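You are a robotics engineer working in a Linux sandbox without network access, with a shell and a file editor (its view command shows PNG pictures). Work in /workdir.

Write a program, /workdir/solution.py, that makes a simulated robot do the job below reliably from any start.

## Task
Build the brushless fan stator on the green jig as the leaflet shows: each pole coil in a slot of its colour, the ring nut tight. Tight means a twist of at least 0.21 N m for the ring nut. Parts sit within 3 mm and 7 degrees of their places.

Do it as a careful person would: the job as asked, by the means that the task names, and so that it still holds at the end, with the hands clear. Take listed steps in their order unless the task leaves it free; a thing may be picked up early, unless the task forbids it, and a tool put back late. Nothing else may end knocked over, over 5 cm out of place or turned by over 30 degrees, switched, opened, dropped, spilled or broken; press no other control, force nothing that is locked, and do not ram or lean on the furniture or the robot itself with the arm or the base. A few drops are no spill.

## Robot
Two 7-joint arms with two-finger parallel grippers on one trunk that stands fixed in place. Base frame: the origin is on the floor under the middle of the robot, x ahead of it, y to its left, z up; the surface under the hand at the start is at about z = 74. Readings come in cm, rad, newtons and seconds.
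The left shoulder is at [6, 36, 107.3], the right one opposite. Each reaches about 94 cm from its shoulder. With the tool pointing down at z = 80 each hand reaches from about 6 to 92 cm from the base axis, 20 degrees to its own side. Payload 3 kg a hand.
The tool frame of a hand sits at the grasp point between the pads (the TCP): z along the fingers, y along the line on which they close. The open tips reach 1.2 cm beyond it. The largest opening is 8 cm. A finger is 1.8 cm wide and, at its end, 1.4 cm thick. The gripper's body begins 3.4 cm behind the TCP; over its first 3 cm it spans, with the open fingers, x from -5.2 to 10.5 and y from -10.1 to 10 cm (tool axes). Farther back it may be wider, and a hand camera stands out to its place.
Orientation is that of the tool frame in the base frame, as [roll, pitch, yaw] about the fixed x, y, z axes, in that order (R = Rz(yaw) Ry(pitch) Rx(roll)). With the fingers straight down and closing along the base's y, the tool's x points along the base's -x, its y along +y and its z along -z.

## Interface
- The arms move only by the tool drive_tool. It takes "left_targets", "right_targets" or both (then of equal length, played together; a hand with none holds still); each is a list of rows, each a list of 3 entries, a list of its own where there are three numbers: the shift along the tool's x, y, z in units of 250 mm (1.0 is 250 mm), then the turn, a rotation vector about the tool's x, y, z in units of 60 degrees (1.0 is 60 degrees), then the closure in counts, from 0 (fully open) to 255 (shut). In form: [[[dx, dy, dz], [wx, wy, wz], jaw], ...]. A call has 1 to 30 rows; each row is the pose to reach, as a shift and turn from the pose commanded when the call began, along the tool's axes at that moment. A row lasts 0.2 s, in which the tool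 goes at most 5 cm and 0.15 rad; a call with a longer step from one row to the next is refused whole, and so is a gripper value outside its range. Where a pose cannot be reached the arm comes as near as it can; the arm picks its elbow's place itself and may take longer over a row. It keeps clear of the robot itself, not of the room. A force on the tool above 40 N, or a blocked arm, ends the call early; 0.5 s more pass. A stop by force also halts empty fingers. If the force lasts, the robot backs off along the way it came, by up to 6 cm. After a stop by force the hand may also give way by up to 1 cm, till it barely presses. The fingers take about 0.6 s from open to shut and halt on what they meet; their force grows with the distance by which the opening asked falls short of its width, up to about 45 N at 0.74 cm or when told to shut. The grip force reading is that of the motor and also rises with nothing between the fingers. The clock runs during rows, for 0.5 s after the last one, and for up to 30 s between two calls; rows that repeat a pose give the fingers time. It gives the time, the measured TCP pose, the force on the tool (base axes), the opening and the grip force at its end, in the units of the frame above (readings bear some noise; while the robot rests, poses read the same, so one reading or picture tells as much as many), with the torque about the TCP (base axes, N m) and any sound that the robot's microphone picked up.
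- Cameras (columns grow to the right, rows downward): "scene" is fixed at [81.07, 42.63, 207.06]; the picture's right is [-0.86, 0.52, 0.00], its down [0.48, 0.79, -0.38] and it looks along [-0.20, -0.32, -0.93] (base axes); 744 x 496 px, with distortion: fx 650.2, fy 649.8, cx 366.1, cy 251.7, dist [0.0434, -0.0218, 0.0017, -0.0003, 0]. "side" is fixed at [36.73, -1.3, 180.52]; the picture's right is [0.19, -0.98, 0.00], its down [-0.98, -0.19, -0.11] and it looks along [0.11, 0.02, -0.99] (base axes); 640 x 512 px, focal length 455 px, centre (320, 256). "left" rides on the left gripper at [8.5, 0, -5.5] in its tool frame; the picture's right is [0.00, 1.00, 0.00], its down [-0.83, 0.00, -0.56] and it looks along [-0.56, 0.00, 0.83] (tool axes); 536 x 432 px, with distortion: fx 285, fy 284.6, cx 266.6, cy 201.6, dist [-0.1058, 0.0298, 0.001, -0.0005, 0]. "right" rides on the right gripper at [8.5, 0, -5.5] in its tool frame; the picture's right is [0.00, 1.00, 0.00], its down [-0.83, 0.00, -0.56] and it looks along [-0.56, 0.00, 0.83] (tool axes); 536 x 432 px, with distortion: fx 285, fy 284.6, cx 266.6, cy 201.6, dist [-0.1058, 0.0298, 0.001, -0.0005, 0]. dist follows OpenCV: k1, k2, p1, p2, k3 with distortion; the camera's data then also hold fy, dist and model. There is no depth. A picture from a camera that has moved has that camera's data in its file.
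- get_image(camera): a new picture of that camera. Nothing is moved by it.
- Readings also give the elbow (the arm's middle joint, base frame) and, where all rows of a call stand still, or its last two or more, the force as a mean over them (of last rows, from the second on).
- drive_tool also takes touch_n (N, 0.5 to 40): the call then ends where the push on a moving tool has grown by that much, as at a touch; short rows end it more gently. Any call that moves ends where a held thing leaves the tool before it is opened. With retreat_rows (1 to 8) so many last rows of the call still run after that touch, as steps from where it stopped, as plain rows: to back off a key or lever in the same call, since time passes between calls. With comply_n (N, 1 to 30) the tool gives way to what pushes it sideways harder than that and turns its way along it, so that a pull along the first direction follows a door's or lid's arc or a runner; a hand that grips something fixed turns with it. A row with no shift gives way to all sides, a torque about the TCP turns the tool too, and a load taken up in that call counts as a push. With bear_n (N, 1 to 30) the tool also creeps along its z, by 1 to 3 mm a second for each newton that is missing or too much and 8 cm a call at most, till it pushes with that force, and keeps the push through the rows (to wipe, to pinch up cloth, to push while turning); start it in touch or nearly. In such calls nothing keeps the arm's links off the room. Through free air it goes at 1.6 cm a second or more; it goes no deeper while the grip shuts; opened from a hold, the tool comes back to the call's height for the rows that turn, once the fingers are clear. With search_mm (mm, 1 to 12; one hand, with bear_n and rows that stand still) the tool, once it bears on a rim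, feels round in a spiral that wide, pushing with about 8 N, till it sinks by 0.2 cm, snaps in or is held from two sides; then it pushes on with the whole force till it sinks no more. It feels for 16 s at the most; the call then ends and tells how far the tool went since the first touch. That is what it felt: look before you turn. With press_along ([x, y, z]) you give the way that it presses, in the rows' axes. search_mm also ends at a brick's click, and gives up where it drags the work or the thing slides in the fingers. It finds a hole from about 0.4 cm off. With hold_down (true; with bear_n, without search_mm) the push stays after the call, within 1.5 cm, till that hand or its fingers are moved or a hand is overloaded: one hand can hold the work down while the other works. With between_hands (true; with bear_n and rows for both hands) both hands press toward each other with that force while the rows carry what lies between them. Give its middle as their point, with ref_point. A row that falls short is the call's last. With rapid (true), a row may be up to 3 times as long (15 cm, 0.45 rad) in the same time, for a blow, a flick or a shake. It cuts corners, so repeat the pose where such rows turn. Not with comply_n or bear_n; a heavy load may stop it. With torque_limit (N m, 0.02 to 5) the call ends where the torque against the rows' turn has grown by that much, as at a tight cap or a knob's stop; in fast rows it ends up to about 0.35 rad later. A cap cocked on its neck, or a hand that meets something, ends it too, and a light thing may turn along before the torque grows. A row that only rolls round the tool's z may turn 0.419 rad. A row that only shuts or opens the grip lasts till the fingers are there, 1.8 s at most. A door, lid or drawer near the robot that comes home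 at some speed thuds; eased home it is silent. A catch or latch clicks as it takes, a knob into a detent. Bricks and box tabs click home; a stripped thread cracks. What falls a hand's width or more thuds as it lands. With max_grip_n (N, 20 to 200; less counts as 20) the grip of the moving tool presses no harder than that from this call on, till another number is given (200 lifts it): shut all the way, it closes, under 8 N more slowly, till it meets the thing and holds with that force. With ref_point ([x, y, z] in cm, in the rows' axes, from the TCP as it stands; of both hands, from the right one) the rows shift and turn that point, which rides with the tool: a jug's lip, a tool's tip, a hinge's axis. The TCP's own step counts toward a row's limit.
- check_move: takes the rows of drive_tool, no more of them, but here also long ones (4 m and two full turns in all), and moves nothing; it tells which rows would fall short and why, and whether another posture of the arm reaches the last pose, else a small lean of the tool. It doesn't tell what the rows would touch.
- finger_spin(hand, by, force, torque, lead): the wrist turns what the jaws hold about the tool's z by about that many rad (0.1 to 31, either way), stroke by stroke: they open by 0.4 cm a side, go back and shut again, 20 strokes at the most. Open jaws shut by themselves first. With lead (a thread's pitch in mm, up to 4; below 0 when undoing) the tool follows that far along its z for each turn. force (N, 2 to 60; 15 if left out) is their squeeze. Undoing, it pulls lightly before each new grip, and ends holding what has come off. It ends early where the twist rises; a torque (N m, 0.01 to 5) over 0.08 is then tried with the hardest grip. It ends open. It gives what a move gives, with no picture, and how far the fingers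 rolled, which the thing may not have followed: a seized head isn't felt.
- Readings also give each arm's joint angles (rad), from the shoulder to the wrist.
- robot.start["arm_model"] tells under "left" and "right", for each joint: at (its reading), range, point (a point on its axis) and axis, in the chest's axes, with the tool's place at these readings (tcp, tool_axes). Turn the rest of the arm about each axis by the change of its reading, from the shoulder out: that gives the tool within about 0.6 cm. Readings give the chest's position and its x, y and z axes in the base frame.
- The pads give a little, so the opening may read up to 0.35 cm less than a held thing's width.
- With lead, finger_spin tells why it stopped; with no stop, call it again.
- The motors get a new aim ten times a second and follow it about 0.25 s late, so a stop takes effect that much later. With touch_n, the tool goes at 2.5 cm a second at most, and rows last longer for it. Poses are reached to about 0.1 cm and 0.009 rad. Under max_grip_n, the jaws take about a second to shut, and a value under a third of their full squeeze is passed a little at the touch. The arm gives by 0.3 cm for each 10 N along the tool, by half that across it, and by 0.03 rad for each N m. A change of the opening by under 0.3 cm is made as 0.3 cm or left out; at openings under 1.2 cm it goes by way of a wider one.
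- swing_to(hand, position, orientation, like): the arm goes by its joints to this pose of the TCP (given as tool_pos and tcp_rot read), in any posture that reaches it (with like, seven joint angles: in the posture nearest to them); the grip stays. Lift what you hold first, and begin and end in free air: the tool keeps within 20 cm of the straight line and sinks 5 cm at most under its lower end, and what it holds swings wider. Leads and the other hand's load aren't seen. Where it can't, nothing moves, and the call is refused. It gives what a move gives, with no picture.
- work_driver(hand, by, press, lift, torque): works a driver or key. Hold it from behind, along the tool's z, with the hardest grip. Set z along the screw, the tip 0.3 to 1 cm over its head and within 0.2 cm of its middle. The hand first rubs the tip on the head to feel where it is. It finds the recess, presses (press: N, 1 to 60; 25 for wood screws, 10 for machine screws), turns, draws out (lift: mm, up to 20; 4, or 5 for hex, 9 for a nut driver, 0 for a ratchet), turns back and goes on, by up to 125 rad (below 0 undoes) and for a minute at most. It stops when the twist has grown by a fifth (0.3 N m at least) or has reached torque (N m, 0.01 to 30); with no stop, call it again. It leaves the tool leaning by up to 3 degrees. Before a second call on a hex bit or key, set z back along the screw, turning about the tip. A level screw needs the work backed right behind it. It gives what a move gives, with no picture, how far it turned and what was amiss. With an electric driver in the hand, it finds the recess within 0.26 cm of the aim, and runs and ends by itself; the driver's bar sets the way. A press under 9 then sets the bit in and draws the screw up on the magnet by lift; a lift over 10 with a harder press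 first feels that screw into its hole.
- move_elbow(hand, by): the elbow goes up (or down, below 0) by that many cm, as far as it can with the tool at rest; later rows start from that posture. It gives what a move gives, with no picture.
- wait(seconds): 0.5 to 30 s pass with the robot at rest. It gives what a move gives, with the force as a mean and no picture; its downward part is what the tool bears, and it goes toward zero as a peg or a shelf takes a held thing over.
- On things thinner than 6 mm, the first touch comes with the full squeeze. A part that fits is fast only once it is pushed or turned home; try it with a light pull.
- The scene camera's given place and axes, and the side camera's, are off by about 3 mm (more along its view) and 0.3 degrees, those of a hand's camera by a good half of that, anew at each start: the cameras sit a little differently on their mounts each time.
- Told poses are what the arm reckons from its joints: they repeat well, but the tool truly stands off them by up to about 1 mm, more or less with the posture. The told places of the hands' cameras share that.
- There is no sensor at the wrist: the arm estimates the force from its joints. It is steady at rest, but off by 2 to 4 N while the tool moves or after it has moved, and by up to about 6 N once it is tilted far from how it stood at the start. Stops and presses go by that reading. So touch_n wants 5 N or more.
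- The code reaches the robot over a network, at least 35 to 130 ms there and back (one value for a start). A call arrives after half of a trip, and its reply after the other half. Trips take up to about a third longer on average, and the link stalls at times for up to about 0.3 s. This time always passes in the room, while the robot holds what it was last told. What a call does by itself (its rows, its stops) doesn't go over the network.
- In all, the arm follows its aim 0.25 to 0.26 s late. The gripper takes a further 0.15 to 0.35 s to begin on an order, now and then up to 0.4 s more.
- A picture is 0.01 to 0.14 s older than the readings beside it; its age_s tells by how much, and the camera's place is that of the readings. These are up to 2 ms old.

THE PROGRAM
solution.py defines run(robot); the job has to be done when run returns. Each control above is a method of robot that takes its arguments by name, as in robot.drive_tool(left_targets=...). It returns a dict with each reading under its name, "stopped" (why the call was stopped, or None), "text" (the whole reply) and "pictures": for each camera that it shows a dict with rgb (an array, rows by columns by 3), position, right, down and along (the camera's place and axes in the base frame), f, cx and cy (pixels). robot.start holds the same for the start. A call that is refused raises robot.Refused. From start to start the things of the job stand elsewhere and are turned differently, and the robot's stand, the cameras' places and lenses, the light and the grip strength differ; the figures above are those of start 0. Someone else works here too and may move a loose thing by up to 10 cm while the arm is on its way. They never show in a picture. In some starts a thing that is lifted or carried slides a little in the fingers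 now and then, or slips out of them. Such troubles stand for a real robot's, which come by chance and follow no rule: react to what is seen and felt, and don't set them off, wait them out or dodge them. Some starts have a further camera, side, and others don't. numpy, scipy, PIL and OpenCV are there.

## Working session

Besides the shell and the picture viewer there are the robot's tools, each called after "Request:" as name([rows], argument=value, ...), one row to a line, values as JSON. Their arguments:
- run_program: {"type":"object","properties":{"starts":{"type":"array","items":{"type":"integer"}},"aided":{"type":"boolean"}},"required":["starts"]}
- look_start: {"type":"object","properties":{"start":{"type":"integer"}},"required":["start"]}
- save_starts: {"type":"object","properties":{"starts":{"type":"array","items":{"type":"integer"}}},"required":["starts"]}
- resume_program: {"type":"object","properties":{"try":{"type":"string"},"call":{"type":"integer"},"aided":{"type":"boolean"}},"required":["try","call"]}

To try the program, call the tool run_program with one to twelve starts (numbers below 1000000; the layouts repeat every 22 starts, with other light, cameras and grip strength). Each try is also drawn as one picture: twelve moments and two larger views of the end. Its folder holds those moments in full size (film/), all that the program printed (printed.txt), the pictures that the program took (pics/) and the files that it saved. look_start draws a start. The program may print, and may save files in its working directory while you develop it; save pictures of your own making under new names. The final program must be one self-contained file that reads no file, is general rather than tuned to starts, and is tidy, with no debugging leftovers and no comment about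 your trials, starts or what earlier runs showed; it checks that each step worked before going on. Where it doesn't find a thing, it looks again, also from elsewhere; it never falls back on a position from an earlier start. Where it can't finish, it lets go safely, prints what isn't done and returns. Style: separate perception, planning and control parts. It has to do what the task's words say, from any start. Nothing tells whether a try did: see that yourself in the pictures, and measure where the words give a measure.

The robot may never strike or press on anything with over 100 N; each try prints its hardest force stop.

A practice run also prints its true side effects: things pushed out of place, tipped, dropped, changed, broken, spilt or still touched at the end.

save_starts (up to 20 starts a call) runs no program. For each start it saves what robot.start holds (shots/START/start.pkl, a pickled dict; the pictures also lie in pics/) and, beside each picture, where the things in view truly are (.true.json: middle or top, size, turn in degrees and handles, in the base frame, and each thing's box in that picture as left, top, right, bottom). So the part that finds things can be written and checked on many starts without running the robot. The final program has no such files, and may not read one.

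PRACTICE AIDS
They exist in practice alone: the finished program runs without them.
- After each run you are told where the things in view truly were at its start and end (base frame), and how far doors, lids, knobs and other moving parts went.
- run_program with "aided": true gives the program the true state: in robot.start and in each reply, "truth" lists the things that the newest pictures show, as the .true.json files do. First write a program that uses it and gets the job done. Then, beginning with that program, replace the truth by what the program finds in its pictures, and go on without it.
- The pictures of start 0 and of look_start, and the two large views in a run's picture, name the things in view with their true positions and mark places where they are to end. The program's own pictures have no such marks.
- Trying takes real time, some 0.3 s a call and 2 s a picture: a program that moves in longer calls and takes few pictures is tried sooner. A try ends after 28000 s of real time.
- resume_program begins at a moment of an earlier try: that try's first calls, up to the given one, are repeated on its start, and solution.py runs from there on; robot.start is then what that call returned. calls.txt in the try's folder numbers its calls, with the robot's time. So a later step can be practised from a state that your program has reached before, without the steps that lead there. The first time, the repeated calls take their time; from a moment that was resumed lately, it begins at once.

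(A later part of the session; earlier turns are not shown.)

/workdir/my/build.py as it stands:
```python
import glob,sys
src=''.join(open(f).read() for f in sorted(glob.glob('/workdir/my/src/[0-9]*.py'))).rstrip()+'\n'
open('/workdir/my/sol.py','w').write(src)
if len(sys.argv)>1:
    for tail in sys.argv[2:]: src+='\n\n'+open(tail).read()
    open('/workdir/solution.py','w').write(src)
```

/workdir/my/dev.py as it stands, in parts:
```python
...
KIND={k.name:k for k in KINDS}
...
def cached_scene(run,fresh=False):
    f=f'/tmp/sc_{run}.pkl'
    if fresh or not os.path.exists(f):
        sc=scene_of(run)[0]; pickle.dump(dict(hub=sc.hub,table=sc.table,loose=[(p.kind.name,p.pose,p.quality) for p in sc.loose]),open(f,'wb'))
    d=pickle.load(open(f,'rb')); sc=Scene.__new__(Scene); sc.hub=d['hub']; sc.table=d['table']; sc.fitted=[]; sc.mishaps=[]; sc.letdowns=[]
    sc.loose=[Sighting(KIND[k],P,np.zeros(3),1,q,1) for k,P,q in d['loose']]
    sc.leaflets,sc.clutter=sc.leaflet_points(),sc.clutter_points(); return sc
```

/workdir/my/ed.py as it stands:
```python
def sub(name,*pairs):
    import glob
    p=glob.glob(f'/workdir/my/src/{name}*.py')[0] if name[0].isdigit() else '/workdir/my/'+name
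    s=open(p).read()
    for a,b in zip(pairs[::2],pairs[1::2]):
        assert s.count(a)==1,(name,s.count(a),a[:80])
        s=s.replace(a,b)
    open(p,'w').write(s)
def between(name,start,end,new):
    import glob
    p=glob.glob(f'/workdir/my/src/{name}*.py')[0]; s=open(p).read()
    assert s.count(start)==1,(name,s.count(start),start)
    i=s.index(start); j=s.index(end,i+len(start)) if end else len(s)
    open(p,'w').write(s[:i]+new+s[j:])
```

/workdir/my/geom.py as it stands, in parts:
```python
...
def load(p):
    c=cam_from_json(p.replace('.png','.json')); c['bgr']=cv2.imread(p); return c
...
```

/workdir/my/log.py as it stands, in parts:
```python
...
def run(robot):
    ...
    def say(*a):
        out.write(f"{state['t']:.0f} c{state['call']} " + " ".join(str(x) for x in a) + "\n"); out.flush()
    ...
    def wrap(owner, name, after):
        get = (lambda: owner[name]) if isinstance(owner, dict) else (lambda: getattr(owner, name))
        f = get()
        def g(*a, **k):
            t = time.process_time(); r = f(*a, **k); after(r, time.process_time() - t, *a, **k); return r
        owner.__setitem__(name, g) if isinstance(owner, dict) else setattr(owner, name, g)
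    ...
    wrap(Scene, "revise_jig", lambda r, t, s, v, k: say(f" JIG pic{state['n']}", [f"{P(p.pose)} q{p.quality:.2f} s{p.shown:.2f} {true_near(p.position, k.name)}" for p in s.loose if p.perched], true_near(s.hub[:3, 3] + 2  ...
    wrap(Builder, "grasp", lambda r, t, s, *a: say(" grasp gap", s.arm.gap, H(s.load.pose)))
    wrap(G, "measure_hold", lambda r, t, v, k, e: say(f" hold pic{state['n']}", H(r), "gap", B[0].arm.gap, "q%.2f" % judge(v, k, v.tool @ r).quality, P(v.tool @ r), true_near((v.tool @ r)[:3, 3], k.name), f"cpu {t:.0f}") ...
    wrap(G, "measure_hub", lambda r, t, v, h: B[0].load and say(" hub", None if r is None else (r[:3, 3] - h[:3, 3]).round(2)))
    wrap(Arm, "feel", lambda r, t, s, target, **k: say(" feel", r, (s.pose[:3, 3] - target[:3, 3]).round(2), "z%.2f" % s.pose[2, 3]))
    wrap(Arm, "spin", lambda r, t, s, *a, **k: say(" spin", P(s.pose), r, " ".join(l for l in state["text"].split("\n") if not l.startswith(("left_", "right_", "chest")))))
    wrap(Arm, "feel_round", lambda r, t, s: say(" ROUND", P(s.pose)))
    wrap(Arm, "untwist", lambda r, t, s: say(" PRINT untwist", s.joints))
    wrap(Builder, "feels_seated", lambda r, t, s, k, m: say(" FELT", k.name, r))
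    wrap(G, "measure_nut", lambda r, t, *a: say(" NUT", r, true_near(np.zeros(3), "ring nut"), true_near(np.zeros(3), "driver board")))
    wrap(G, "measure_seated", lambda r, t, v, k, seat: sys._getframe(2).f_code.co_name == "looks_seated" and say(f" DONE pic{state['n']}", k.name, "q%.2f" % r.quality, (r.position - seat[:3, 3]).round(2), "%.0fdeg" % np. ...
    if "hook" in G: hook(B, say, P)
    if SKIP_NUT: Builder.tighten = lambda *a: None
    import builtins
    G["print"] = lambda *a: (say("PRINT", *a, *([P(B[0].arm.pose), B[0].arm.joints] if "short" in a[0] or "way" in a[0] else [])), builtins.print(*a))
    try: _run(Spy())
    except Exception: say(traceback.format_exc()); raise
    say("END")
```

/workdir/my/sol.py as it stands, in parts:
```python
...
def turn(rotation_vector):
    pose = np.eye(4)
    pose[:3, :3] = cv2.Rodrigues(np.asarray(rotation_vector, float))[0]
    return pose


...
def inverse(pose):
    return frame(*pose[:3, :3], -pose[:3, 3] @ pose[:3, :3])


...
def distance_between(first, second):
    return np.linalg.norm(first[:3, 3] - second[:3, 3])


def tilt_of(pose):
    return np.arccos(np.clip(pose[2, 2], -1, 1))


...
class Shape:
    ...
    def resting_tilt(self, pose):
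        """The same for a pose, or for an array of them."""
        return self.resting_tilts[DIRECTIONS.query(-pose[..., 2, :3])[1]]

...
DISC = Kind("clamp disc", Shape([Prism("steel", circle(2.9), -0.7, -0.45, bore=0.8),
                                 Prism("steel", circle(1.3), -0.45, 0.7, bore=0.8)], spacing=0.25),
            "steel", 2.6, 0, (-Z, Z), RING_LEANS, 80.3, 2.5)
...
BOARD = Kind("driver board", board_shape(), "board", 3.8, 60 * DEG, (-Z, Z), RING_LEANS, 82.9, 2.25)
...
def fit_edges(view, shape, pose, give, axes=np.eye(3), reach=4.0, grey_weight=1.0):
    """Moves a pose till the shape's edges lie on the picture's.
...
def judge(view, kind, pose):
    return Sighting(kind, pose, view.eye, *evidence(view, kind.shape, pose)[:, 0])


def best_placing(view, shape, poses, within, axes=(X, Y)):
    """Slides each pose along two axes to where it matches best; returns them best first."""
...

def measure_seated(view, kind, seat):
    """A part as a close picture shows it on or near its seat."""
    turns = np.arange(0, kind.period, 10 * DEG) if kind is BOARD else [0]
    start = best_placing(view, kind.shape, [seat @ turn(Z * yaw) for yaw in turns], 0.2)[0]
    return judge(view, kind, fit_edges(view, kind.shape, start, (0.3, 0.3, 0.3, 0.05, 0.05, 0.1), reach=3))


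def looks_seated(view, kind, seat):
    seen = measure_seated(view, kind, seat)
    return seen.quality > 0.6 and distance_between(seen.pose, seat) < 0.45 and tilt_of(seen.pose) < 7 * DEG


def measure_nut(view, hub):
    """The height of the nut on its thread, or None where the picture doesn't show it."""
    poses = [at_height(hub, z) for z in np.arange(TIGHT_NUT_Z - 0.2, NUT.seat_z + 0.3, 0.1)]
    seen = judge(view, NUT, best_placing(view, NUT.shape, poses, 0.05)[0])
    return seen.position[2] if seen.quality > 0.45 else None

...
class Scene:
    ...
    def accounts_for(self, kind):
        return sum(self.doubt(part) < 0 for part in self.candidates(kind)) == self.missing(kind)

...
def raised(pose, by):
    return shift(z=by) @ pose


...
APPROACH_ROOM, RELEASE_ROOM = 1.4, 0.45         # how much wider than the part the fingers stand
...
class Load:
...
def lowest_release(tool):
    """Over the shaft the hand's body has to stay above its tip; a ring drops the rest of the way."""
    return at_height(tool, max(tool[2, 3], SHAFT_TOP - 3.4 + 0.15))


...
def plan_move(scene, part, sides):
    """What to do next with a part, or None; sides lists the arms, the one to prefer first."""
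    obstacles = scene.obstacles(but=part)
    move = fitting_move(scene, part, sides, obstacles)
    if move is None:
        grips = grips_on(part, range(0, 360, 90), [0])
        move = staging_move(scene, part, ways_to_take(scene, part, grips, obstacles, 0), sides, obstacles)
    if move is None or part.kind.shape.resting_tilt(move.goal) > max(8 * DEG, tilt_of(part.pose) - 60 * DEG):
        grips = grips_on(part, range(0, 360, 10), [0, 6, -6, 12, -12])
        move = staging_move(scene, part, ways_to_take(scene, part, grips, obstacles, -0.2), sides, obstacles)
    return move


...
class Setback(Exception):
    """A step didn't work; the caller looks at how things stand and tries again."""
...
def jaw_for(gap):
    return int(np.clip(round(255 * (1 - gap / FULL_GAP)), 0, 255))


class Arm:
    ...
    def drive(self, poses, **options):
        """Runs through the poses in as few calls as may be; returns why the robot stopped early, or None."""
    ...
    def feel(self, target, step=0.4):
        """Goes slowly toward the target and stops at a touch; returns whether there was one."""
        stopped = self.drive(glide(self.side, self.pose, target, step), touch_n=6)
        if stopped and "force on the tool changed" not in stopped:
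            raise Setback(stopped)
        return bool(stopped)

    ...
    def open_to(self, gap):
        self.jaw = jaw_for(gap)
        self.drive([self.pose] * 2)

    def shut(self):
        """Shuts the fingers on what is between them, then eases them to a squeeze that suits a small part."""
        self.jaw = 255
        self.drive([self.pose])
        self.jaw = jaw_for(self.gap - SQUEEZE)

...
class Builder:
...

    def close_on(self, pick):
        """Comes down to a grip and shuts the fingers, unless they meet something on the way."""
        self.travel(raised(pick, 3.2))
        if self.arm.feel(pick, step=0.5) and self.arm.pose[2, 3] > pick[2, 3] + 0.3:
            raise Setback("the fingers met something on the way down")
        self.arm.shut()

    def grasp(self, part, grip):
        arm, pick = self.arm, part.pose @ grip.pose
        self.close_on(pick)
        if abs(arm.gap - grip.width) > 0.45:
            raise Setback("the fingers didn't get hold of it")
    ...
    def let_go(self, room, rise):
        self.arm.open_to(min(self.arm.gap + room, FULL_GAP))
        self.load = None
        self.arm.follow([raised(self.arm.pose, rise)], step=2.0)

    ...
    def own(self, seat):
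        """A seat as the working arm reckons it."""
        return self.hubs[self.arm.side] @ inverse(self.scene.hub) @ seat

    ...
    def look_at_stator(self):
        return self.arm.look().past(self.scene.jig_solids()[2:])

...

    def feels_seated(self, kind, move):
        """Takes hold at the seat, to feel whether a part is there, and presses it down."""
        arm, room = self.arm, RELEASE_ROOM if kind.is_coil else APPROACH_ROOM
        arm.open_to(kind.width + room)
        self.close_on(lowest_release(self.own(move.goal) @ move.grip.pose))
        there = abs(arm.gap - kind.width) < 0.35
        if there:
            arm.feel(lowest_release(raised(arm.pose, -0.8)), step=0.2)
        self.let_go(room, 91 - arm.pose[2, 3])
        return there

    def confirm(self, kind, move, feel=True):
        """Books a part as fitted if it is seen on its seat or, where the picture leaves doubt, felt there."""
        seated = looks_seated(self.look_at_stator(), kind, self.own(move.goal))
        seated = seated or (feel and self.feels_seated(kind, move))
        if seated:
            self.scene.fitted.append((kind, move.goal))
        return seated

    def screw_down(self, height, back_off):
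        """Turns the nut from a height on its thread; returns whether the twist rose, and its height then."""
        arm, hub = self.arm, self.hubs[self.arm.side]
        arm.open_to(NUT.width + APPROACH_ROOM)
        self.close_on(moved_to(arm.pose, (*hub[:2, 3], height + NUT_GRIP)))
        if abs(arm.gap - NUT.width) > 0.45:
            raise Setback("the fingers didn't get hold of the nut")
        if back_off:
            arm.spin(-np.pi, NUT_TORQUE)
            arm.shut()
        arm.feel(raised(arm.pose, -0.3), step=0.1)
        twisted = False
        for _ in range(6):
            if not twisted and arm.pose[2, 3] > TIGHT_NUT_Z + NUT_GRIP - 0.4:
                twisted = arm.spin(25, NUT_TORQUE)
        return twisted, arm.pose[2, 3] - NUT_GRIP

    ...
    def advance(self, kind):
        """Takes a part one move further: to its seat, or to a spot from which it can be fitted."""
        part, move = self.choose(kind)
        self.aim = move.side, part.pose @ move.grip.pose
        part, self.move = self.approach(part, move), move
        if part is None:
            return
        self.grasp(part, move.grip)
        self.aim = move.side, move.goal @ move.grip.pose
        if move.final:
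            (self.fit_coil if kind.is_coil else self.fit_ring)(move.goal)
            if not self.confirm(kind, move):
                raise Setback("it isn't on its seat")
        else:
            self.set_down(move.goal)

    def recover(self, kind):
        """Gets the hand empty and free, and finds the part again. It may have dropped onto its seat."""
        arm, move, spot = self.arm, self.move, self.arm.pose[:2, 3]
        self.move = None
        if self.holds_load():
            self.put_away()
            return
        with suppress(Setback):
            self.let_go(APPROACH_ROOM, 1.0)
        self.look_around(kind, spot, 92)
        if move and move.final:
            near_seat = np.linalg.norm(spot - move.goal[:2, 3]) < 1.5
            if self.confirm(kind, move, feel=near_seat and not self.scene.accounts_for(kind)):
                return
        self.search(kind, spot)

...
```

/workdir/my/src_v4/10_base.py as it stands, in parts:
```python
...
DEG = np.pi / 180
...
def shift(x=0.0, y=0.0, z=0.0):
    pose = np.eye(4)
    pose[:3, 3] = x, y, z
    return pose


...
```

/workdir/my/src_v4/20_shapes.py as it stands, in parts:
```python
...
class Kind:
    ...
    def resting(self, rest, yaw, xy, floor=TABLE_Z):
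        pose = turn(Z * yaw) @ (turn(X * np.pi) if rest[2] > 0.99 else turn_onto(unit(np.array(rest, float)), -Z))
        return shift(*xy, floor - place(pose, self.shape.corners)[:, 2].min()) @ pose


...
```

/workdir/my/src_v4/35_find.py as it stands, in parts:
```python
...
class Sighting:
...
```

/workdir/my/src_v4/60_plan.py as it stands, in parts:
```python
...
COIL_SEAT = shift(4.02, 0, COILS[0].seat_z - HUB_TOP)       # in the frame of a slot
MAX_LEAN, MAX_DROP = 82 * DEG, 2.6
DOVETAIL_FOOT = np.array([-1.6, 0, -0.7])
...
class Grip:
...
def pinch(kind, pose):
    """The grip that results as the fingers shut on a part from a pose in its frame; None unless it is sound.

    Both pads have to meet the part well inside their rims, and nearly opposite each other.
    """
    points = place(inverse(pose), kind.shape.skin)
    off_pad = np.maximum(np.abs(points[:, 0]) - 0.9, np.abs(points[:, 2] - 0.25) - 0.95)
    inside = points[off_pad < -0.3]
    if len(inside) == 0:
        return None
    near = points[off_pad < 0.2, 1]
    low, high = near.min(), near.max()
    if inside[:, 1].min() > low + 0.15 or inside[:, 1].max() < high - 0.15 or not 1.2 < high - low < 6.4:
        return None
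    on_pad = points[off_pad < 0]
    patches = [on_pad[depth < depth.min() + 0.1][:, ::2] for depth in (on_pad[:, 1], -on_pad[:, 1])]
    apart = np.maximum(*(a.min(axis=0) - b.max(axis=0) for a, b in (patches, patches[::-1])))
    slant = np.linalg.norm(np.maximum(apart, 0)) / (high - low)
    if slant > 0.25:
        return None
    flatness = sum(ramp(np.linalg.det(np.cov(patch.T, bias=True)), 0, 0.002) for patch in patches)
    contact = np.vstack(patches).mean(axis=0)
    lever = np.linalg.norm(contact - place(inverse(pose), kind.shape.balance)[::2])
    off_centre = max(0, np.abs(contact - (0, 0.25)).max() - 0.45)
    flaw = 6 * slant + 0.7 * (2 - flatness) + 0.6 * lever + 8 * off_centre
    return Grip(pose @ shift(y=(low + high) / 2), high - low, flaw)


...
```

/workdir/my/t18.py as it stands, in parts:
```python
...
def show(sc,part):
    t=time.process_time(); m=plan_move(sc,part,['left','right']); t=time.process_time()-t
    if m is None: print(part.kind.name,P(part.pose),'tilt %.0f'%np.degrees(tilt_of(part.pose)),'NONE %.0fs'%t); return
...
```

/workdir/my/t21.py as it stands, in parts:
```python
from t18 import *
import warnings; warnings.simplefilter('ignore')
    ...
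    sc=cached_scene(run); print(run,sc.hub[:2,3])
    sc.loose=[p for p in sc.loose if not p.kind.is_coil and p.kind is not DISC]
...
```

```bash
cd /workdir/my; cat > t34.py <<'E'
from t18 import *
import warnings; warnings.simplefilter('ignore')
from multiprocessing import Pool
import io,contextlib
def job(a):
    run,xy,yaw,r=a
    sc=cached_scene(run); K=KIND['blue coil']
    sc.loose=[p for p in sc.loose if not p.kind.is_coil]
    part=Sighting(K,K.resting(K.rests[r],yaw,xy),np.zeros(3),1,.8,1); sc.loose.append(part)
    o=io.StringIO()
    with contextlib.redirect_stdout(o): show(sc,part)
    return o.getvalue()[10:].strip()
jobs=[(run,xy,yaw,r) for run,xy in (('018_start15',(58,20)),('019_start18',(71,-21.5)),('019_start19',(78,-10)),('017_start10',(66,10))) for yaw,r in ((0.3,4),(1.9,9),(3.6,4),(5,9))]
with Pool(4) as p:
    for l in p.map(job,jobs): print(l)
E
nproc; OMP_NUM_THREADS=1 python3 t34.py
python3 - <<'E'
from ed import *
sub('60','''    flaw = 6 * slant + 0.7 * (2 - flatness) + 0.6 * lever + 8 * off_centre
''','''    narrowing = min(1, np.ptp(points[:, 1]) - (high - low))     # edges caught short of the full width work loose
    flaw = 6 * slant + (0.7 + 3 * narrowing) * (2 - flatness) + 0.6 * lever + 8 * off_centre
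''')
E
python3 build.py; echo; OMP_NUM_THREADS=1 python3 t34.py
```

```text
2
(58.0 20.0 75.53|-90 -22 40) tilt 90 left stage (58.1 20.5 76.86|180 10 130) w3.5 f1.2 -> (59.0 19.4 76.73|-180 -58 130) tilt 22 c6.2 1s
(58.0 20.0 75.53|90 -22 87) tilt 90 left stage (58.3 20.1 75.81|-180 -50 177) w4.3 f0.6 -> (58.2 20.1 76.02|-180 30 57) tilt 10 c5.9 1s
(58.0 20.0 75.53|-90 -22 -131) tilt 90 left stage (58.1 19.7 75.81|180 -50 139) w4.3 f0.6 -> (58.1 20.3 76.02|180 30 49) tilt 10 c6.1 1s
(58.0 20.0 75.53|90 -22 -96) tilt 90 left stage (57.9 19.9 75.88|180 0 174) w4.3 f1.1 -> (58.1 19.8 76.36|180 -56 144) tilt 34 c6.4 1s
(71.0 -21.5 75.53|-90 -22 40) tilt 90 right stage (71.7 -21.6 76.83|180 -5 130) w3.4 f1.9 -> (65.2 -38.8 76.51|-180 -57 130) tilt 38 c9.1 1s
(71.0 -21.5 75.53|90 -22 87) tilt 90 right stage (71.3 -21.7 76.33|180 5 -53) w4.2 f0.9 -> (54.3 -17.7 77.44|180 -47 -113) tilt 60 c8.7 17s
(71.0 -21.5 75.53|-90 -22 -131) tilt 90 right stage (70.9 -21.9 76.37|180 5 -81) w4.3 f0.4 -> (54.5 -18.0 76.78|180 -51 159) tilt 51 c6.9 16s
(71.0 -21.5 75.53|90 -22 -96) tilt 90 right stage (71.5 -21.9 76.82|-168 0 134) w3.7 f1.0 -> (54.5 -16.7 76.60|-159 -54 -123) tilt 47 c9.1 17s
(78.0 -10.0 75.53|-90 -22 40) tilt 90 right stage (78.1 -9.5 76.86|180 10 130) w3.5 f1.2 -> (57.2 -24.0 76.73|180 -58 160) tilt 22 c8.6 1s
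(78.0 -10.0 75.53|90 -22 87) tilt 90 right stage (77.9 -9.7 76.37|180 -5 -43) w4.3 f0.6 -> (64.3 -25.3 76.87|180 -57 -103) tilt 53 c8.7 16s
(78.0 -10.0 75.53|-90 -22 -131) tilt 90 right stage (78.0 -10.1 75.88|180 0 -41) w4.3 f1.1 -> (56.3 -23.9 76.36|180 -56 169) tilt 34 c9.8 1s
(78.0 -10.0 75.53|90 -22 -96) tilt 90 right stage (78.0 -10.2 76.37|180 5 134) w4.3 f0.8 -> (64.3 -25.3 76.97|-180 -47 -106) tilt 53 c9.9 16s
(66.0 10.0 75.53|-90 -22 40) tilt 90 left stage (66.1 10.5 76.86|180 10 130) w3.5 f1.2 -> (60.0 4.8 76.73|-180 -58 70) tilt 22 c6.8 1s
(66.0 10.0 75.53|90 -22 87) tilt 90 left stage (66.3 10.4 76.86|180 10 -3) w3.5 f1.2 -> (66.9 10.7 76.73|180 -58 -123) tilt 22 c7.7 1s
(66.0 10.0 75.53|-90 -22 -131) tilt 90 right stage (66.0 9.9 75.88|180 0 -41) w4.3 f1.1 -> (65.7 10.1 76.36|-180 -56 -41) tilt 34 c7.5 1s
(66.0 10.0 75.53|90 -22 -96) tilt 90 left stage (65.7 9.6 76.86|180 10 174) w3.5 f1.2 -> (67.0 10.7 76.73|180 -58 -126) tilt 22 c7.2 1s

(58.0 20.0 75.53|-90 -22 40) tilt 90 left stage (58.0 20.1 75.88|180 0 130) w4.3 f1.2 -> (58.2 19.9 76.36|-180 -56 130) tilt 34 c6.4 1s
(58.0 20.0 75.53|90 -22 87) tilt 90 left stage (58.3 20.1 75.81|-180 -50 177) w4.3 f0.6 -> (58.2 20.1 76.02|-180 30 57) tilt 10 c5.9 1s
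(58.0 20.0 75.53|-90 -22 -131) tilt 90 left stage (58.1 19.7 75.81|180 -50 139) w4.3 f0.6 -> (58.1 20.3 76.02|180 30 49) tilt 10 c6.1 1s
(58.0 20.0 75.53|90 -22 -96) tilt 90 right stage (57.7 19.9 75.81|180 -50 -6) w4.3 f0.6 -> (57.8 19.8 76.02|-180 30 -96) tilt 10 c6.3 1s
(71.0 -21.5 75.53|-90 -22 40) tilt 90 right stage (71.0 -21.4 75.88|180 0 130) w4.3 f1.2 -> (64.2 -38.1 76.36|-180 -56 130) tilt 34 c9.3 1s
(71.0 -21.5 75.53|90 -22 87) tilt 90 right stage (71.3 -21.7 76.33|180 5 -53) w4.2 f1.0 -> (54.3 -17.7 77.44|180 -47 -113) tilt 60 c8.8 17s
(71.0 -21.5 75.53|-90 -22 -131) tilt 90 right stage (70.9 -21.9 76.37|180 5 -81) w4.3 f0.4 -> (54.5 -18.0 76.78|180 -51 159) tilt 51 c7.0 16s
(71.0 -21.5 75.53|90 -22 -96) tilt 90 right stage (70.7 -21.3 75.95|-174 0 124) w4.1 f1.0 -> (54.2 -17.9 77.13|-170 -52 -123) tilt 58 c9.5 17s
(78.0 -10.0 75.53|-90 -22 40) tilt 90 right stage (78.1 -9.5 76.86|180 10 130) w3.5 f2.7 -> (57.2 -24.0 76.73|180 -58 160) tilt 22 c10.1 1s
(78.0 -10.0 75.53|90 -22 87) tilt 90 right stage (77.9 -9.7 76.37|180 -5 -43) w4.3 f0.7 -> (64.3 -25.3 76.87|180 -57 -103) tilt 53 c8.8 16s
(78.0 -10.0 75.53|-90 -22 -131) tilt 90 right stage (78.0 -10.1 75.88|180 0 -41) w4.3 f1.2 -> (56.3 -23.9 76.36|180 -56 169) tilt 34 c9.9 1s
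(78.0 -10.0 75.53|90 -22 -96) tilt 90 right stage (78.0 -10.2 76.37|180 5 134) w4.3 f1.0 -> (64.3 -25.3 76.97|-180 -47 -106) tilt 53 c10.1 17s
(66.0 10.0 75.53|-90 -22 40) tilt 90 left stage (66.0 10.1 75.88|180 0 130) w4.3 f1.2 -> (60.0 5.7 76.36|180 -56 70) tilt 34 c7.1 1s
(66.0 10.0 75.53|90 -22 87) tilt 90 left stage (66.2 10.1 75.86|180 20 -3) w4.3 f1.4 -> (66.3 10.2 76.15|-180 -52 -123) tilt 18 c7.9 1s
(66.0 10.0 75.53|-90 -22 -131) tilt 90 left stage (66.1 9.8 75.85|180 -30 139) w4.3 f1.1 -> (65.8 10.1 76.38|180 30 109) tilt 30 c7.4 1s
(66.0 10.0 75.53|90 -22 -96) tilt 90 left stage (65.9 9.9 75.88|180 0 174) w4.3 f1.2 -> (66.2 10.1 76.36|-180 -56 -126) tilt 34 c7.4 1s
```

```bash
cd /workdir/my; python3 - <<'E'
from ed import *
sub('60','''    flaw = 6 * slant + (0.7 + 3 * narrowing) * (2 - flatness) + 0.6 * lever + 8 * off_centre
    return Grip(pose @ shift(y=(low + high) / 2), high - low, flaw)
''','''    flaw = 6 * slant + (0.7 + 5 * narrowing) * (2 - flatness) + 0.6 * lever + 8 * off_centre
    return Grip(pose @ shift(y=(low + high) / 2), high - low, flaw) if flaw < MAX_FLAW else None
''','MAX_LEAN, MAX_DROP = 82 * DEG, 2.6','MAX_LEAN, MAX_DROP, MAX_FLAW = 82 * DEG, 2.6, 2.2')
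E
python3 build.py; export OMP_NUM_THREADS=1; python3 t34.py | cut -c1-130 | grep -v "w4.[1-3]"; (python3 t18.py > o18.txt &  python3 t21.py > o21.txt; wait); cut -c1-150 o18.txt; grep -v "^   " o21.txt | cut -c1-150
```

```text
(78.0 -10.0 75.53|-90 -22 40) tilt 90 right stage (77.7 -9.4 77.26|-167 -20 -55) w3.0 f0.9 -> (56.8 -24.7 77.67|-165 35 -42) tilt 
blue coil (58.0 20.0 75.49|0 0 40) tilt 0 left final (58.3 20.2 76.39|180 0 -140) w2.7 f0.0 -> (69.5 0.1 79.80|-180 0 -150) tilt 0 c0.9 0s
blue coil (58.0 20.0 75.49|180 0 40) tilt 180 left stage (57.9 20.2 76.58|180 10 130) w4.0 f0.3 -> (58.6 19.3 76.92|180 -62 130) tilt 108 c13.7 1s
blue coil (58.0 20.0 75.99|-40 90 0) tilt 90 left stage (58.3 20.3 76.77|180 15 40) w2.7 f0.5 -> (58.6 20.1 76.49|-180 -57 -170) tilt 18 c6.1 1s
blue coil (58.0 20.0 76.00|40 -90 0) tilt 90 right stage (57.6 19.7 78.03|-180 15 -140) w4.6 f1.9 -> (59.1 18.7 76.80|-180 -57 130) tilt 18 c8.0 1s
blue coil (58.0 20.0 75.53|-90 -22 62) tilt 90 left stage (58.0 20.1 75.88|180 0 152) w4.3 f1.2 -> (50.3 22.0 76.36|180 -56 152) tilt 34 c6.8 1s
blue coil (58.0 20.0 76.08|-180 45 -140) tilt 135 left stage (58.5 20.4 76.59|180 -45 -140) w2.6 f0.6 -> (58.1 20.4 76.77|180 35 70) tilt 55 c11.8 1s
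blue coil (58.0 20.0 75.69|180 -34 -140) tilt 146 right stage (57.1 19.3 76.85|-180 15 -140) w4.6 f1.8 -> (56.7 -14.8 78.17|-180 -69 130) tilt 62 c12.
blue coil (58.0 20.0 76.07|-137 0 40) tilt 137 left stage (57.6 20.4 76.64|-174 10 141) w4.2 f0.2 -> (50.4 21.7 78.84|-159 -73 120) tilt 55 c9.8 12s
blue coil (58.0 20.0 76.07|-43 0 40) tilt 43 left stage (57.9 20.1 76.33|180 5 130) w4.0 f0.0 -> (58.0 19.9 75.81|180 -35 100) tilt 3 c2.8 1s
ring nut (58.0 20.0 74.73|0 0 40) tilt 0 left final (58.0 20.0 75.73|180 0 115) w2.9 f0.0 -> (65.7 -2.1 86.40|180 0 105) tilt 0 c0.2 0s
ring nut (58.0 20.0 74.72|180 0 40) tilt 180 left stage (58.1 20.1 75.83|-180 -45 -140) w2.9 f1.1 -> (58.4 21.0 75.99|180 31 70) tilt 104 c15.2 0s
ring nut (58.0 20.0 75.45|-40 90 0) tilt 90 left stage (58.5 20.4 76.11|180 5 40) w2.9 f0.1 -> (58.1 19.9 76.12|180 -51 130) tilt 34 c5.1 1s
nylon spacer (58.0 20.0 74.60|0 0 40) tilt 0 left final (58.0 20.0 75.60|180 0 115) w2.4 f0.0 -> (65.7 -2.1 82.60|180 0 105) tilt 0 c0.2 0s
nylon spacer (58.0 20.0 75.28|-40 90 0) tilt 90 left stage (58.5 20.4 75.89|180 10 40) w2.6 f0.1 -> (58.1 19.8 75.99|180 -50 130) tilt 30 c5.0 1s
clamp disc (58.0 20.0 74.70|0 0 40) tilt 0 left final (58.0 20.0 75.70|180 0 115) w2.5 f0.0 -> (65.7 -2.1 81.30|180 0 105) tilt 0 c0.2 0s
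clamp disc (58.0 20.0 74.70|180 0 40) tilt 180 left stage (58.2 20.3 75.84|180 30 60) w5.8 f0.2 -> (51.0 21.4 79.07|180 -78 150) tilt 72 c12.1 6s
driver board (58.0 20.0 74.70|0 0 40) tilt 0 left final (58.0 20.0 75.70|180 0 115) w2.2 f0.0 -> (65.7 -2.1 83.90|180 0 105) tilt 0 c0.2 0s
driver board (58.0 20.0 74.70|180 0 40) tilt 180 NONE 2s
red coil (85.5 0.7 75.49|0 0 -159) tilt 0 NONE 8s
red coil (89.6 -6.0 75.49|0 0 -156) tilt 0 right stage (88.3 -6.6 76.37|-180 30 -156) w4.6 f1.9 -> (69.3 -16.1 76.52|180 26 -6) tilt 4 c11.5 1s
red coil (91.6 -3.9 75.49|0 0 -81) tilt 0 NONE 7s
018_start15 [65.717 -2.079]
clamp disc (58.0 20.0 74.70|180 0 40) tilt 180 left stage (58.3 20.2 75.84|180 30 40) w5.8 f0.2 -> (51.1 19.6 79.07|180 -78 160) tilt 72 c13.0 1s
ring nut (58.0 20.0 74.72|180 0 40) tilt 180 left stage (58.1 19.8 75.81|180 -50 130) w2.9 f1.1 -> (58.8 20.7 75.96|180 30 40) tilt 100 c14.7 0s
ring nut (58.0 20.0 75.45|-40 90 0) tilt 90 left stage (58.7 20.6 75.84|180 30 40) w2.9 f0.1 -> (58.0 19.8 75.82|180 -50 100) tilt 10 c4.6 1s
019_start18 [ 70.043 -12.207]
clamp disc (71.0 -21.5 74.70|180 0 40) tilt 180 right stage (71.5 -22.1 75.84|180 30 -50) w5.8 f1.1 -> (52.5 -8.8 79.07|180 -78 -110) tilt 72 c14.8 1s
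ring nut (71.0 -21.5 74.72|180 0 40) tilt 180 right stage (71.0 -21.7 75.81|180 -50 90) w2.9 f1.2 -> (68.9 -28.5 75.95|180 30 -30) tilt 100 c15.5 4s
ring nut (71.0 -21.5 75.45|-40 90 0) tilt 90 right stage (71.1 -21.5 76.15|-180 0 -110) w3.0 f2.1 -> (68.1 -28.3 76.07|180 32 -80) tilt 63 c8.8 12s
019_start16 [ 65.708 -16.771]
clamp disc (60.0 -30.0 74.70|180 0 40) tilt 180 right stage (59.9 -29.9 75.86|180 30 -50) w5.8 f0.2 -> (53.1 -35.8 79.07|180 -78 -170) tilt 72 c14.8 1
ring nut (60.0 -30.0 74.72|180 0 40) tilt 180 right stage (60.1 -30.1 75.83|-180 -45 130) w2.9 f1.1 -> (56.7 -30.8 75.99|180 31 -50) tilt 104 c16.2 0s
ring nut (60.0 -30.0 75.45|-40 90 0) tilt 90 right stage (60.6 -29.5 76.00|180 -15 -140) w2.9 f0.1 -> (55.9 -29.9 76.21|180 33 -50) tilt 42 c5.6 1s
019_start19 [66.163  3.135]
clamp disc (78.0 -10.0 74.70|180 0 40) tilt 180 right stage (78.0 -9.9 75.86|-180 30 -120) w5.8 f0.5 -> (52.9 -16.5 79.07|180 -78 150) tilt 72 c16.8 6
ring nut (78.0 -10.0 74.72|180 0 40) tilt 180 right stage (77.9 -9.9 75.83|180 -45 -60) w2.9 f1.2 -> (66.5 -16.9 75.99|180 31 -60) tilt 104 c18.5 4s
ring nut (78.0 -10.0 75.45|-40 90 0) tilt 90 right stage (78.2 -10.1 76.63|168 0 -140) w2.9 f1.9 -> (66.3 -16.5 76.52|166 27 -86) tilt 63 c11.2 11s
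017_start10 [75.864 -1.901]
clamp disc (66.0 10.0 74.70|180 0 40) tilt 180 left stage (66.3 10.2 75.84|180 30 40) w5.8 f0.2 -> (57.2 20.2 79.07|180 -78 -170) tilt 72 c16.7 1s
ring nut (66.0 10.0 74.72|180 0 40) tilt 180 right stage (65.9 10.1 75.83|180 -45 -50) w2.9 f1.1 -> (62.2 15.0 75.99|180 31 -80) tilt 104 c15.9 0s
ring nut (66.0 10.0 75.45|-40 90 0) tilt 90 left stage (66.6 10.5 76.00|180 15 40) w2.9 f0.1 -> (59.9 5.8 75.98|-180 -53 70) tilt 22 c5.8 1s/workdir/my/t18.py:14: UserWarning: Gimbal lock detected. Setting third angle to zero since it is not possible to uniquely determine all angles.
  part=Sighting(K,K.resting(r,0.7,(58,20)),np.zeros(3),1,.8,1); sc.loose.append(part); show(sc,part); sc.forget(part)
```

```bash
cd /workdir/my; python3 - <<'E'
from ed import *
sub('60','''    flaw = 6 * slant + (0.7 + 5 * narrowing) * (2 - flatness) + 0.6 * lever + 8 * off_centre
    return Grip(pose @ shift(y=(low + high) / 2), high - low, flaw) if flaw < MAX_FLAW else None
''','''    flaw = 6 * slant + (0.7 + 5 * narrowing) * (2 - flatness) + 0.6 * lever + 8 * off_centre
    return Grip(pose @ shift(y=(low + high) / 2), high - low, flaw + 2 * max(0, flaw - FAIR_FLAW))
''','MAX_LEAN, MAX_DROP, MAX_FLAW = 82 * DEG, 2.6, 2.2','MAX_LEAN, MAX_DROP, FAIR_FLAW = 82 * DEG, 2.6, 2.0',
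'''    if move is None or part.kind.shape.resting_tilt(move.goal) > max(8 * DEG, tilt_of(part.pose) - 60 * DEG):
''','''    if (move is None or move.grip.flaw > FAIR_FLAW
            or part.kind.shape.resting_tilt(move.goal) > max(8 * DEG, tilt_of(part.pose) - 60 * DEG)):
''')
sub('70','''    def shut(self):
        """Shuts the fingers on what is between them, then eases them to a squeeze that suits a small part."""
        self.jaw = 255
        self.drive([self.pose])
''','''    def shut(self, by_way_of=()):
        """Shuts the fingers on what is between them, then eases them to a squeeze that suits a small part."""
        for gap in (*by_way_of, 0):
            self.jaw = jaw_for(gap)
            self.drive([self.pose])
''')
sub('80','''    def close_on(self, pick):
''','''    def close_on(self, pick, by_way_of=()):
''','''        self.arm.shut()

    def grasp(self, part, grip):
        arm, pick = self.arm, part.pose @ grip.pose
        self.close_on(pick)
''','''        self.arm.shut(by_way_of)

    def grasp(self, part, grip):
        """A grip that isn't square is shut in steps, so that the part can't be shot out of it."""
        arm, pick = self.arm, part.pose @ grip.pose
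        self.close_on(pick, grip.width + np.array([0.15, -0.15, -0.45]) if grip.flaw else ())
''')
between('80','    def feels_seated(','    def screw_down(','''    def fit(self, seat):
        (self.fit_coil if self.load.kind.is_coil else self.fit_ring)(seat)

    def match_at_seat(self, kind, move):
        return seated_quality(self.look_at_stator(), kind, self.own(move.goal))

    def reseat(self, kind, move, anew):
        """Takes hold at the seat. A part that is there is fitted anew or pressed down; returns whether one is."""
        arm, pick = self.arm, self.own(move.goal) @ move.grip.pose
        room = RELEASE_ROOM if kind.is_coil else APPROACH_ROOM
        arm.open_to(kind.width + room)
        self.close_on(pick if kind.is_coil else lowest_release(pick))
        there = abs(arm.gap - kind.width) < 0.35
        if there and anew:
            self.load, self.move = Load(kind, inverse(move.grip.pose), arm.gap), move
            self.fit(move.goal)
        else:
            if there:
                arm.feel(lowest_release(raised(arm.pose, -0.8)), step=0.2)
            self.let_go(room, 91 - arm.pose[2, 3])
        return there

''')
sub('80','''            (self.fit_coil if kind.is_coil else self.fit_ring)(move.goal)
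            if not self.confirm(kind, move):
                raise Setback("it isn't on its seat")
''','''            self.fit(move.goal)
            if self.match_at_seat(kind, move) < SEATED_QUALITY[kind is DISC] and not self.reseat(kind, move, kind.is_coil):
                raise Setback("it isn't on its seat")
            self.scene.fitted.append((kind, move.goal))
'''.replace('SEATED_QUALITY[kind is DISC]','seen_for_sure').replace('''            self.fit(move.goal)
            if self.match_at_seat(kind, move) < seen_for_sure and not self.reseat(kind, move, kind.is_coil):
''','''            self.fit(move.goal)
            seen = self.match_at_seat(kind, move) > (0.72 if kind is DISC else 0.6)      # steel on steel is less telling
            if not (seen or self.reseat(kind, move, anew=kind.is_coil)):
'''),
'''            near_seat = np.linalg.norm(spot - move.goal[:2, 3]) < 1.5
            if self.confirm(kind, move, feel=near_seat and not self.scene.accounts_for(kind)):
                return
''','''            match, near_seat = self.match_at_seat(kind, move), np.linalg.norm(spot - move.goal[:2, 3]) < 1.5
            likely = match > 0.6 or (not self.scene.accounts_for(kind) and (near_seat or match > 0.35))
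            if likely and self.reseat(kind, move, anew=kind.period > 0):
                self.scene.fitted.append((kind, move.goal))
                return
''')
between('35','def measure_seated(','def measure_nut(','''def measure_seated(view, kind, seat):
    """A part as a close picture shows it on or near its seat."""
    turns = np.arange(0, kind.period, 10 * DEG) if kind is BOARD else [0]
    start = best_placing(view, kind.shape, [seat @ turn(Z * yaw) for yaw in turns], 0.2)[0]
    return judge(view, kind, fit_edges(view, kind.shape, start, (0.3, 0.3, 0.3, 0.05, 0.05, 0.1), reach=3))


def seated_quality(view, kind, seat):
    """How well a close picture bears out that a part is on its seat."""
    seen = measure_seated(view, kind, seat)
    return seen.quality if distance_between(seen.pose, seat) < 0.45 and tilt_of(seen.pose) < 7 * DEG else 0.0


''')
sub('log.py','wrap(Builder, "feels_seated", lambda r, t, s, k, m: say(" FELT", k.name, r))','wrap(Builder, "reseat", lambda r, t, s, k, m, anew: say(" FELT", k.name, r, "anew" * bool(anew)))','"looks_seated"','"seated_quality"')
E
grep -n "looks_seated\|feels_seated\|confirm" *.py src/*.py | grep -v "^sol.py\|^t[0-9]" ; cat fake.py | head -120
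```

```text
fake.py:95:    sol.looks_seated=lambda v,k,seat:any(q[0] is k and distance_between(q[1],seat)<.6 for q in w.done)
p5.py:84:            if self.confirm(kind, move, feel=near_seat):
p5.py:88:            if self.confirm(kind, move, feel=near_seat and not self.scene.accounts_for(kind)):
"""offline logic test: the real Builder with an ideal arm and ideal perception, random drops"""
from dev import *
import warnings; warnings.simplefilter('ignore')
import traceback
from multiprocessing import Pool
RUNS={int(d.split('start')[1]):os.path.basename(d) for d in sorted(glob.glob('/workdir/runs/0*')) if os.path.basename(d)<'024' and os.path.exists(d+'/pics.jsonl') and len(open(d+'/pics.jsonl').readlines())>8}
def P(p):
    e = Rotation.from_matrix(p[:3, :3]).as_euler("xyz", degrees=True)
    return "(%.1f %.1f %.2f|%.0f %.0f %.0f)" % (*p[:3, 3], *e)
def fall(kind,pose):
    down=-pose[2,:3].copy(); levers=kind.shape.corners-kind.shape.balance
    for _ in range(600): down=unit(down-0.005*levers[np.argmax(levers@down)])
    if down[2]<-0.995: down=-Z
    if down[2]>0.995: down=Z
    p=turn_onto(pose[:3,:3]@down,-Z)@moved_to(pose,(0,0,0))
    return shift(*pose[:2,3],TABLE_Z-place(p,kind.shape.corners)[:,2].min())@p
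class W: pass
def one(seed,verbose=False,drop=0.25,mover=0.15):
    rng=np.random.default_rng(seed); n=seed%22; sc=cached_scene(RUNS[n]); w=W(); log=[]
    w.parts=[[KIND[k],KIND[k].resting(-Z,yaw_of(p),p[:2,3])] for k,p in layout(n) if k in KIND]; w.held=None; w.done=[]; w.looks=0
    def say(*a):
        log.append(' '.join(map(str,a)))
        if verbose: print(*a)
    def free(kind,pose,me):
        xy=pose[:2,3]
        if np.linalg.norm(xy-sc.hub[:2,3])<JIG_RADIUS+kind.radius+1.0 or sc.table.share(sc.table.bare,xy+circle(4))<.35 or from_shoulder(xy)>86 or xy[0]<36: return False
        pts=place(pose,kind.shape.points)
        if cKDTree(sc.jig_points()[:,:2]).query(pts[:,:2])[0].min()<0.5: return False
        return all(q is me or np.linalg.norm(q[1][:2,3]-xy)>10 or cKDTree(place(q[1],q[0].shape.points)[:,:2]).query(pts[:,:2])[0].min()>0.5 for q in w.parts)
    def scatter(part,xy,r,tumble):
        for i in range(500):
            k=part[0]; d=rng.normal(size=2); d=unit(d)*rng.uniform(0,r+i*.02)
            pose=shift(*(xy+d),75)@turn(Z*rng.uniform(0,7))
            if tumble and rng.random()<(0.7 if k.is_coil else 0.0 if k is BOARD else 0.25): pose[:3,:3]=Rotation.random(random_state=rng.integers(1e9)).as_matrix()
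            pose=fall(k,pose)
            if free(k,pose,part): part[1]=pose; return
    class FV:
        def __init__(s,tool): s.tool=tool
        def past(s,x): return s
    class FA(Arm):
        def __init__(s,robot,side):
            s.side=side; s.pose=hand_pose((66,52*OUTWARD[side],106)); s.gap=8.; s.joints=[0]*7; s.jaw=0
        def drive(s,poses,**k):
            for p in poses:
                po=posture(s.side,p)
                if po.spare<-0.4: say('SHORT',P(p),np.round(po,2)); return 'fell short'
                if abs(po.roll)>168*DEG: say('ROLL',P(p),np.round(po,2))
                ob=[with_margin(place(q[1],q[0].shape.points),0) for q in w.parts if q is not w.held and q is not w.target]
                c=clearance(np.vstack(ob+[sc.jig_points()*(1,1,1,0)]),p,s.gap) if s.gap>1 else 1
                if c<-0.25 and not (w.held and w.held[0].radius and np.linalg.norm(p[:2,3]-sc.hub[:2,3])<5): say('BUMP %.2f'%c,P(p),s.gap)
                s.pose=p
                if w.held:
                    w.held[1]=p@w.inhand
                    if w.dropin is not None and p[2,3]>79:
                        w.dropin-=1
                        if w.dropin<0:
                            scatter(w.held,p[:2,3],6,True); say('DROP',w.held[0].name,P(w.held[1])); w.held=None; w.target=None; s.gap-=.45; return 'the held thing left the tool'
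        def feel(s,target,step=.4):
            if w.held:
                k=w.held[0]; low=place(target@w.inhand,k.shape.corners)[:,2].min()
                if low<TABLE_Z: target=raised(target,TABLE_Z-low)
                if np.linalg.norm((target@w.inhand)[:2,3]-sc.hub[:2,3])<5: target=raised(target,max(0,k.seat_z-(target@w.inhand)[2,3]))
            else:
                near=min(w.parts,key=lambda q:distance_between(q[1],target)); w.target=near
                if rng.random()<mover*.3 and near not in [] and not any(near is d for d in w.done): scatter(near,near[1][:2,3],10,False); say('MOVED',near[0].name,P(near[1]))
            d,w.dropin=w.dropin,None
            st=s.drive(glide(s.side,s.pose,target,1)); w.dropin=d
            if st: raise Setback(st)
            return False
        def shut(s):
            q=min(w.parts,key=lambda q:distance_between(q[1],s.pose)); m=B.move
            if m and distance_between(q[1]@m.grip.pose,s.pose)<0.6 or (m and not q[0].is_coil and distance_between(q[1],s.pose@inverse(m.grip.pose))<.6):
                s.gap=m.grip.width; w.held=q; w.inhand=inverse(s.pose)@q[1]; w.dropin=rng.integers(1,15) if rng.random()<drop else None
            else: s.gap=0.
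        def open_to(s,gap):
            s.gap=gap
            if w.held:
                q=w.held; w.held=None
                if np.linalg.norm(q[1][:2,3]-sc.hub[:2,3])<5: w.done.append(q); q[1]=at_height(q[1],q[0].seat_z)
                else: q[1]=fall(q[0],q[1]); say(' lies',P(q[1]),'tilt %.0f'%np.degrees(tilt_of(q[1])))
        def look(s): w.looks+=1; return FV(s.pose)
    w.target=None; w.dropin=None
    def seen(q):
        pose=q[1]
        if q[0] is SPACER and pose[2,2]<-.9: pose=pose@turn(X*np.pi)
        return Sighting(q[0],pose.copy(),np.zeros(3),1,.75,1)
    def revise(view,xy,radius,wanted):
        radius=min(radius,25); inn=lambda p:np.abs(p[:2]-xy).max()<radius-2
        fresh=[seen(q) for q in w.parts if inn(q[1][:3,3]) and q is not w.held and not any(q is d for d in w.done)]
        sc.loose=fresh+[o for o in sc.loose if not inn(o.position)]
        return [f for f in fresh if f.kind is wanted]
    sc.revise=revise; sc.revise_jig=lambda *a:None
    sc.loose=[o for o in sc.loose if all(distance_between(o.pose,q[1])>2.5 for q in w.parts)]+[seen(q) for q in w.parts]
    sol.Arm=FA; sol.measure_hold=lambda v,k,e:e; sol.measure_hub=lambda *a:None; sol.print=lambda *a:say('PRINT',*a)
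    sol.looks_seated=lambda v,k,seat:any(q[0] is k and distance_between(q[1],seat)<.6 for q in w.done)
    B=Builder(None); B.scene=sc; B.hubs={s:sc.hub for s in SIDES}
    ch=B.choose
    def choose(k):
        t=time.process_time(); part,m=ch(k); say('CHOOSE',k.name,P(part.pose),m.side,'final' if m.final else 'stage',P(part.pose@m.grip.pose),'w%.1f f%.1f'%(m.grip.width,m.grip.flaw),'->',P(m.goal@m.grip.pose),'t%.0f>%.0f %.0fs'%(np.degrees(tilt_of(part.pose)),np.degrees(tilt_of(m.goal)),time.process_time()-t)); return part,m
    B.choose=choose; res='ok'
    try:
        for k in LEAFLET_ORDER: B.install(k)
    except GiveUp as e: res='GIVEUP %s'%e
    except Exception: res='CRASH '+traceback.format_exc()
    odd=[l for l in log if l.startswith(('SHORT','ROLL','BUMP')) or l.startswith('PRINT') and 'left the tool' not in l and 'get hold' not in l]
    return f"{seed} {res} drops {sum(l.startswith('DROP') for l in log)} moves {sum(l.startswith('CHOOSE') for l in log)} looks {w.looks}"+''.join('\n    '+l for l in odd[:4])+(f'\n    +{len(odd)-4}' if len(odd)>4 else '')
if __name__=='__main__':
    if len(sys.argv)==2: print(one(int(sys.argv[1]),True))
    else:
        for n in range(22): cached_scene(RUNS[n])
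        for s in Pool(2).imap(one,range(int(sys.argv[1]),int(sys.argv[2]))): print(s,flush=True)
```

```bash
cd /workdir/my; python3 - <<'E'
from ed import *
sub('fake.py','sol.looks_seated=lambda v,k,seat:any(q[0] is k and distance_between(q[1],seat)<.6 for q in w.done)','sol.seated_quality=lambda v,k,seat:0.8*any(q[0] is k and distance_between(q[1],seat)<.6 for q in w.done)','def shut(s):','def shut(s,*a):')
E
cat rings.py; cat > seat.py <<'E'
DROP_P, DROP_DECK, DROP_TILT = 0.7, 0.8, 0.25
E
python3 build.py run log.py drop.py seat.py; awk 'length>120' sol.py; OMP_NUM_THREADS=1 timeout 500 python3 fake.py 100 124
```

```text
Builder.build = lambda s: (s.get_bearings(), [s.install(k) for k in (DISC, SPACER, BOARD, NUT)])
DROP_P, DROP_DECK, DROP_TILT = 1.0, 0.3, 1.0
        maps = {name: ramp(saturation, low / 2, low * 1.25) * np.exp(-(wrapped(hue - mid * DEG) / (wide * DEG)) ** 2 / 2)
        bent = [x * radial + 2 * p1 * x * y + p2 * (r2 + 2 * x * x), y * radial + 2 * p2 * x * y + p1 * (r2 + 2 * y * y)]
                not part.kind.is_coil or room_from_above(obstacles, move.goal @ move.grip.pose, move.grip.width) > -0.1):
            seen = self.match_at_seat(kind, move) > (0.72 if kind is DISC else 0.6)      # steel on steel is less telling
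100 ok drops 2 moves 14 looks 38
101 ok drops 1 moves 12 looks 34
102 ok drops 7 moves 23 looks 60
103 ok drops 4 moves 18 looks 50
104 ok drops 2 moves 13 looks 36
105 ok drops 6 moves 24 looks 63
106 ok drops 7 moves 23 looks 56
107 ok drops 6 moves 20 looks 56
108 ok drops 4 moves 16 looks 45
109 ok drops 2 moves 16 looks 42
110 ok drops 0 moves 13 looks 33
111 ok drops 7 moves 25 looks 63
112 ok drops 2 moves 14 looks 40
113 ok drops 8 moves 22 looks 59
114 ok drops 7 moves 24 looks 63
115 ok drops 5 moves 23 looks 60
116 ok drops 2 moves 16 looks 43
117 GIVEUP no red coil was found that the hand can take drops 2 moves 8 looks 87
    PRINT Setback with the red coil: it isn't on its seat
118 ok drops 7 moves 19 looks 54
119 ok drops 4 moves 21 looks 53
120 ok drops 7 moves 24 looks 62
121 ok drops 5 moves 21 looks 54
122 ok drops 9 moves 27 looks 73
123 ok drops 4 moves 20 looks 50
```

```bash
cd /workdir/my; OMP_NUM_THREADS=1 python3 fake.py 117 | cut -c1-190 | head -30
```

```text
CHOOSE red coil (53.9 -1.0 75.49|0 0 150) right final (53.6 -0.8 76.39|180 0 -30) w2.7 f0.0 -> (75.1 -12.9 79.80|180 -0 -90) t0>0 1s
DROP red coil (55.7 -1.6 75.49|-180 -0 44)
PRINT Setback with the red coil: the held thing left the tool
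CHOOSE red coil (55.7 -1.6 75.49|-180 -0 44) right stage (55.8 -1.8 76.06|180 20 -46) w4.0 f0.2 -> (55.9 0.5 76.70|-180 -60 -76) t180>100 1s
 lies (56.0 0.0 75.54|90 -22 16) tilt 90
CHOOSE red coil (56.0 0.0 75.54|90 -22 16) left stage (56.2 -0.2 75.85|180 -40 106) w4.3 f0.9 -> (56.2 0.1 76.19|180 32 46) t90>18 1s
 lies (56.0 0.0 75.49|0 -0 -22) tilt 0
CHOOSE red coil (56.0 0.0 75.49|0 -0 -22) right final (56.3 -0.1 76.39|180 0 158) w2.7 f0.0 -> (75.1 -12.9 79.80|180 -0 -90) t0>0 1s
DROP red coil (67.4 -11.1 75.49|-0 0 -44)
PRINT Setback with the red coil: the held thing left the tool
CHOOSE red coil (67.4 -11.1 75.49|-0 0 -44) right final (67.6 -11.3 76.39|-180 -0 136) w2.7 f0.0 -> (75.1 -12.9 79.80|180 -0 -90) t0>0 1s
MOVED red coil (61.5 -6.1 75.49|0 0 163)
PRINT Setback with the red coil: the fingers didn't get hold of it
CHOOSE red coil (61.5 -6.1 75.49|0 0 163) right final (61.1 -6.0 76.39|180 0 -17) w2.7 f0.0 -> (75.1 -12.9 79.80|180 -0 -90) t0>0 1s
MOVED red coil (61.2 -5.4 75.49|0 0 -35)
PRINT Setback with the red coil: it isn't on its seat
CHOOSE red coil (74.3 14.9 75.49|0 0 -31) left stage (74.3 14.9 75.78|180 0 59) w4.0 f0.1 -> (62.0 6.0 75.78|180 0 119) t0>0 6s
 lies (62.0 6.0 75.49|0 0 29) tilt 0
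CHOOSE red coil (62.0 6.0 75.49|0 0 29) right final (62.3 6.2 76.39|-180 0 -151) w2.7 f0.0 -> (75.1 -21.6 79.80|-180 0 90) t0>0 0s
117 GIVEUP no red coil was found that the hand can take drops 2 moves 8 looks 87
    PRINT Setback with the red coil: it isn't on its seat
```

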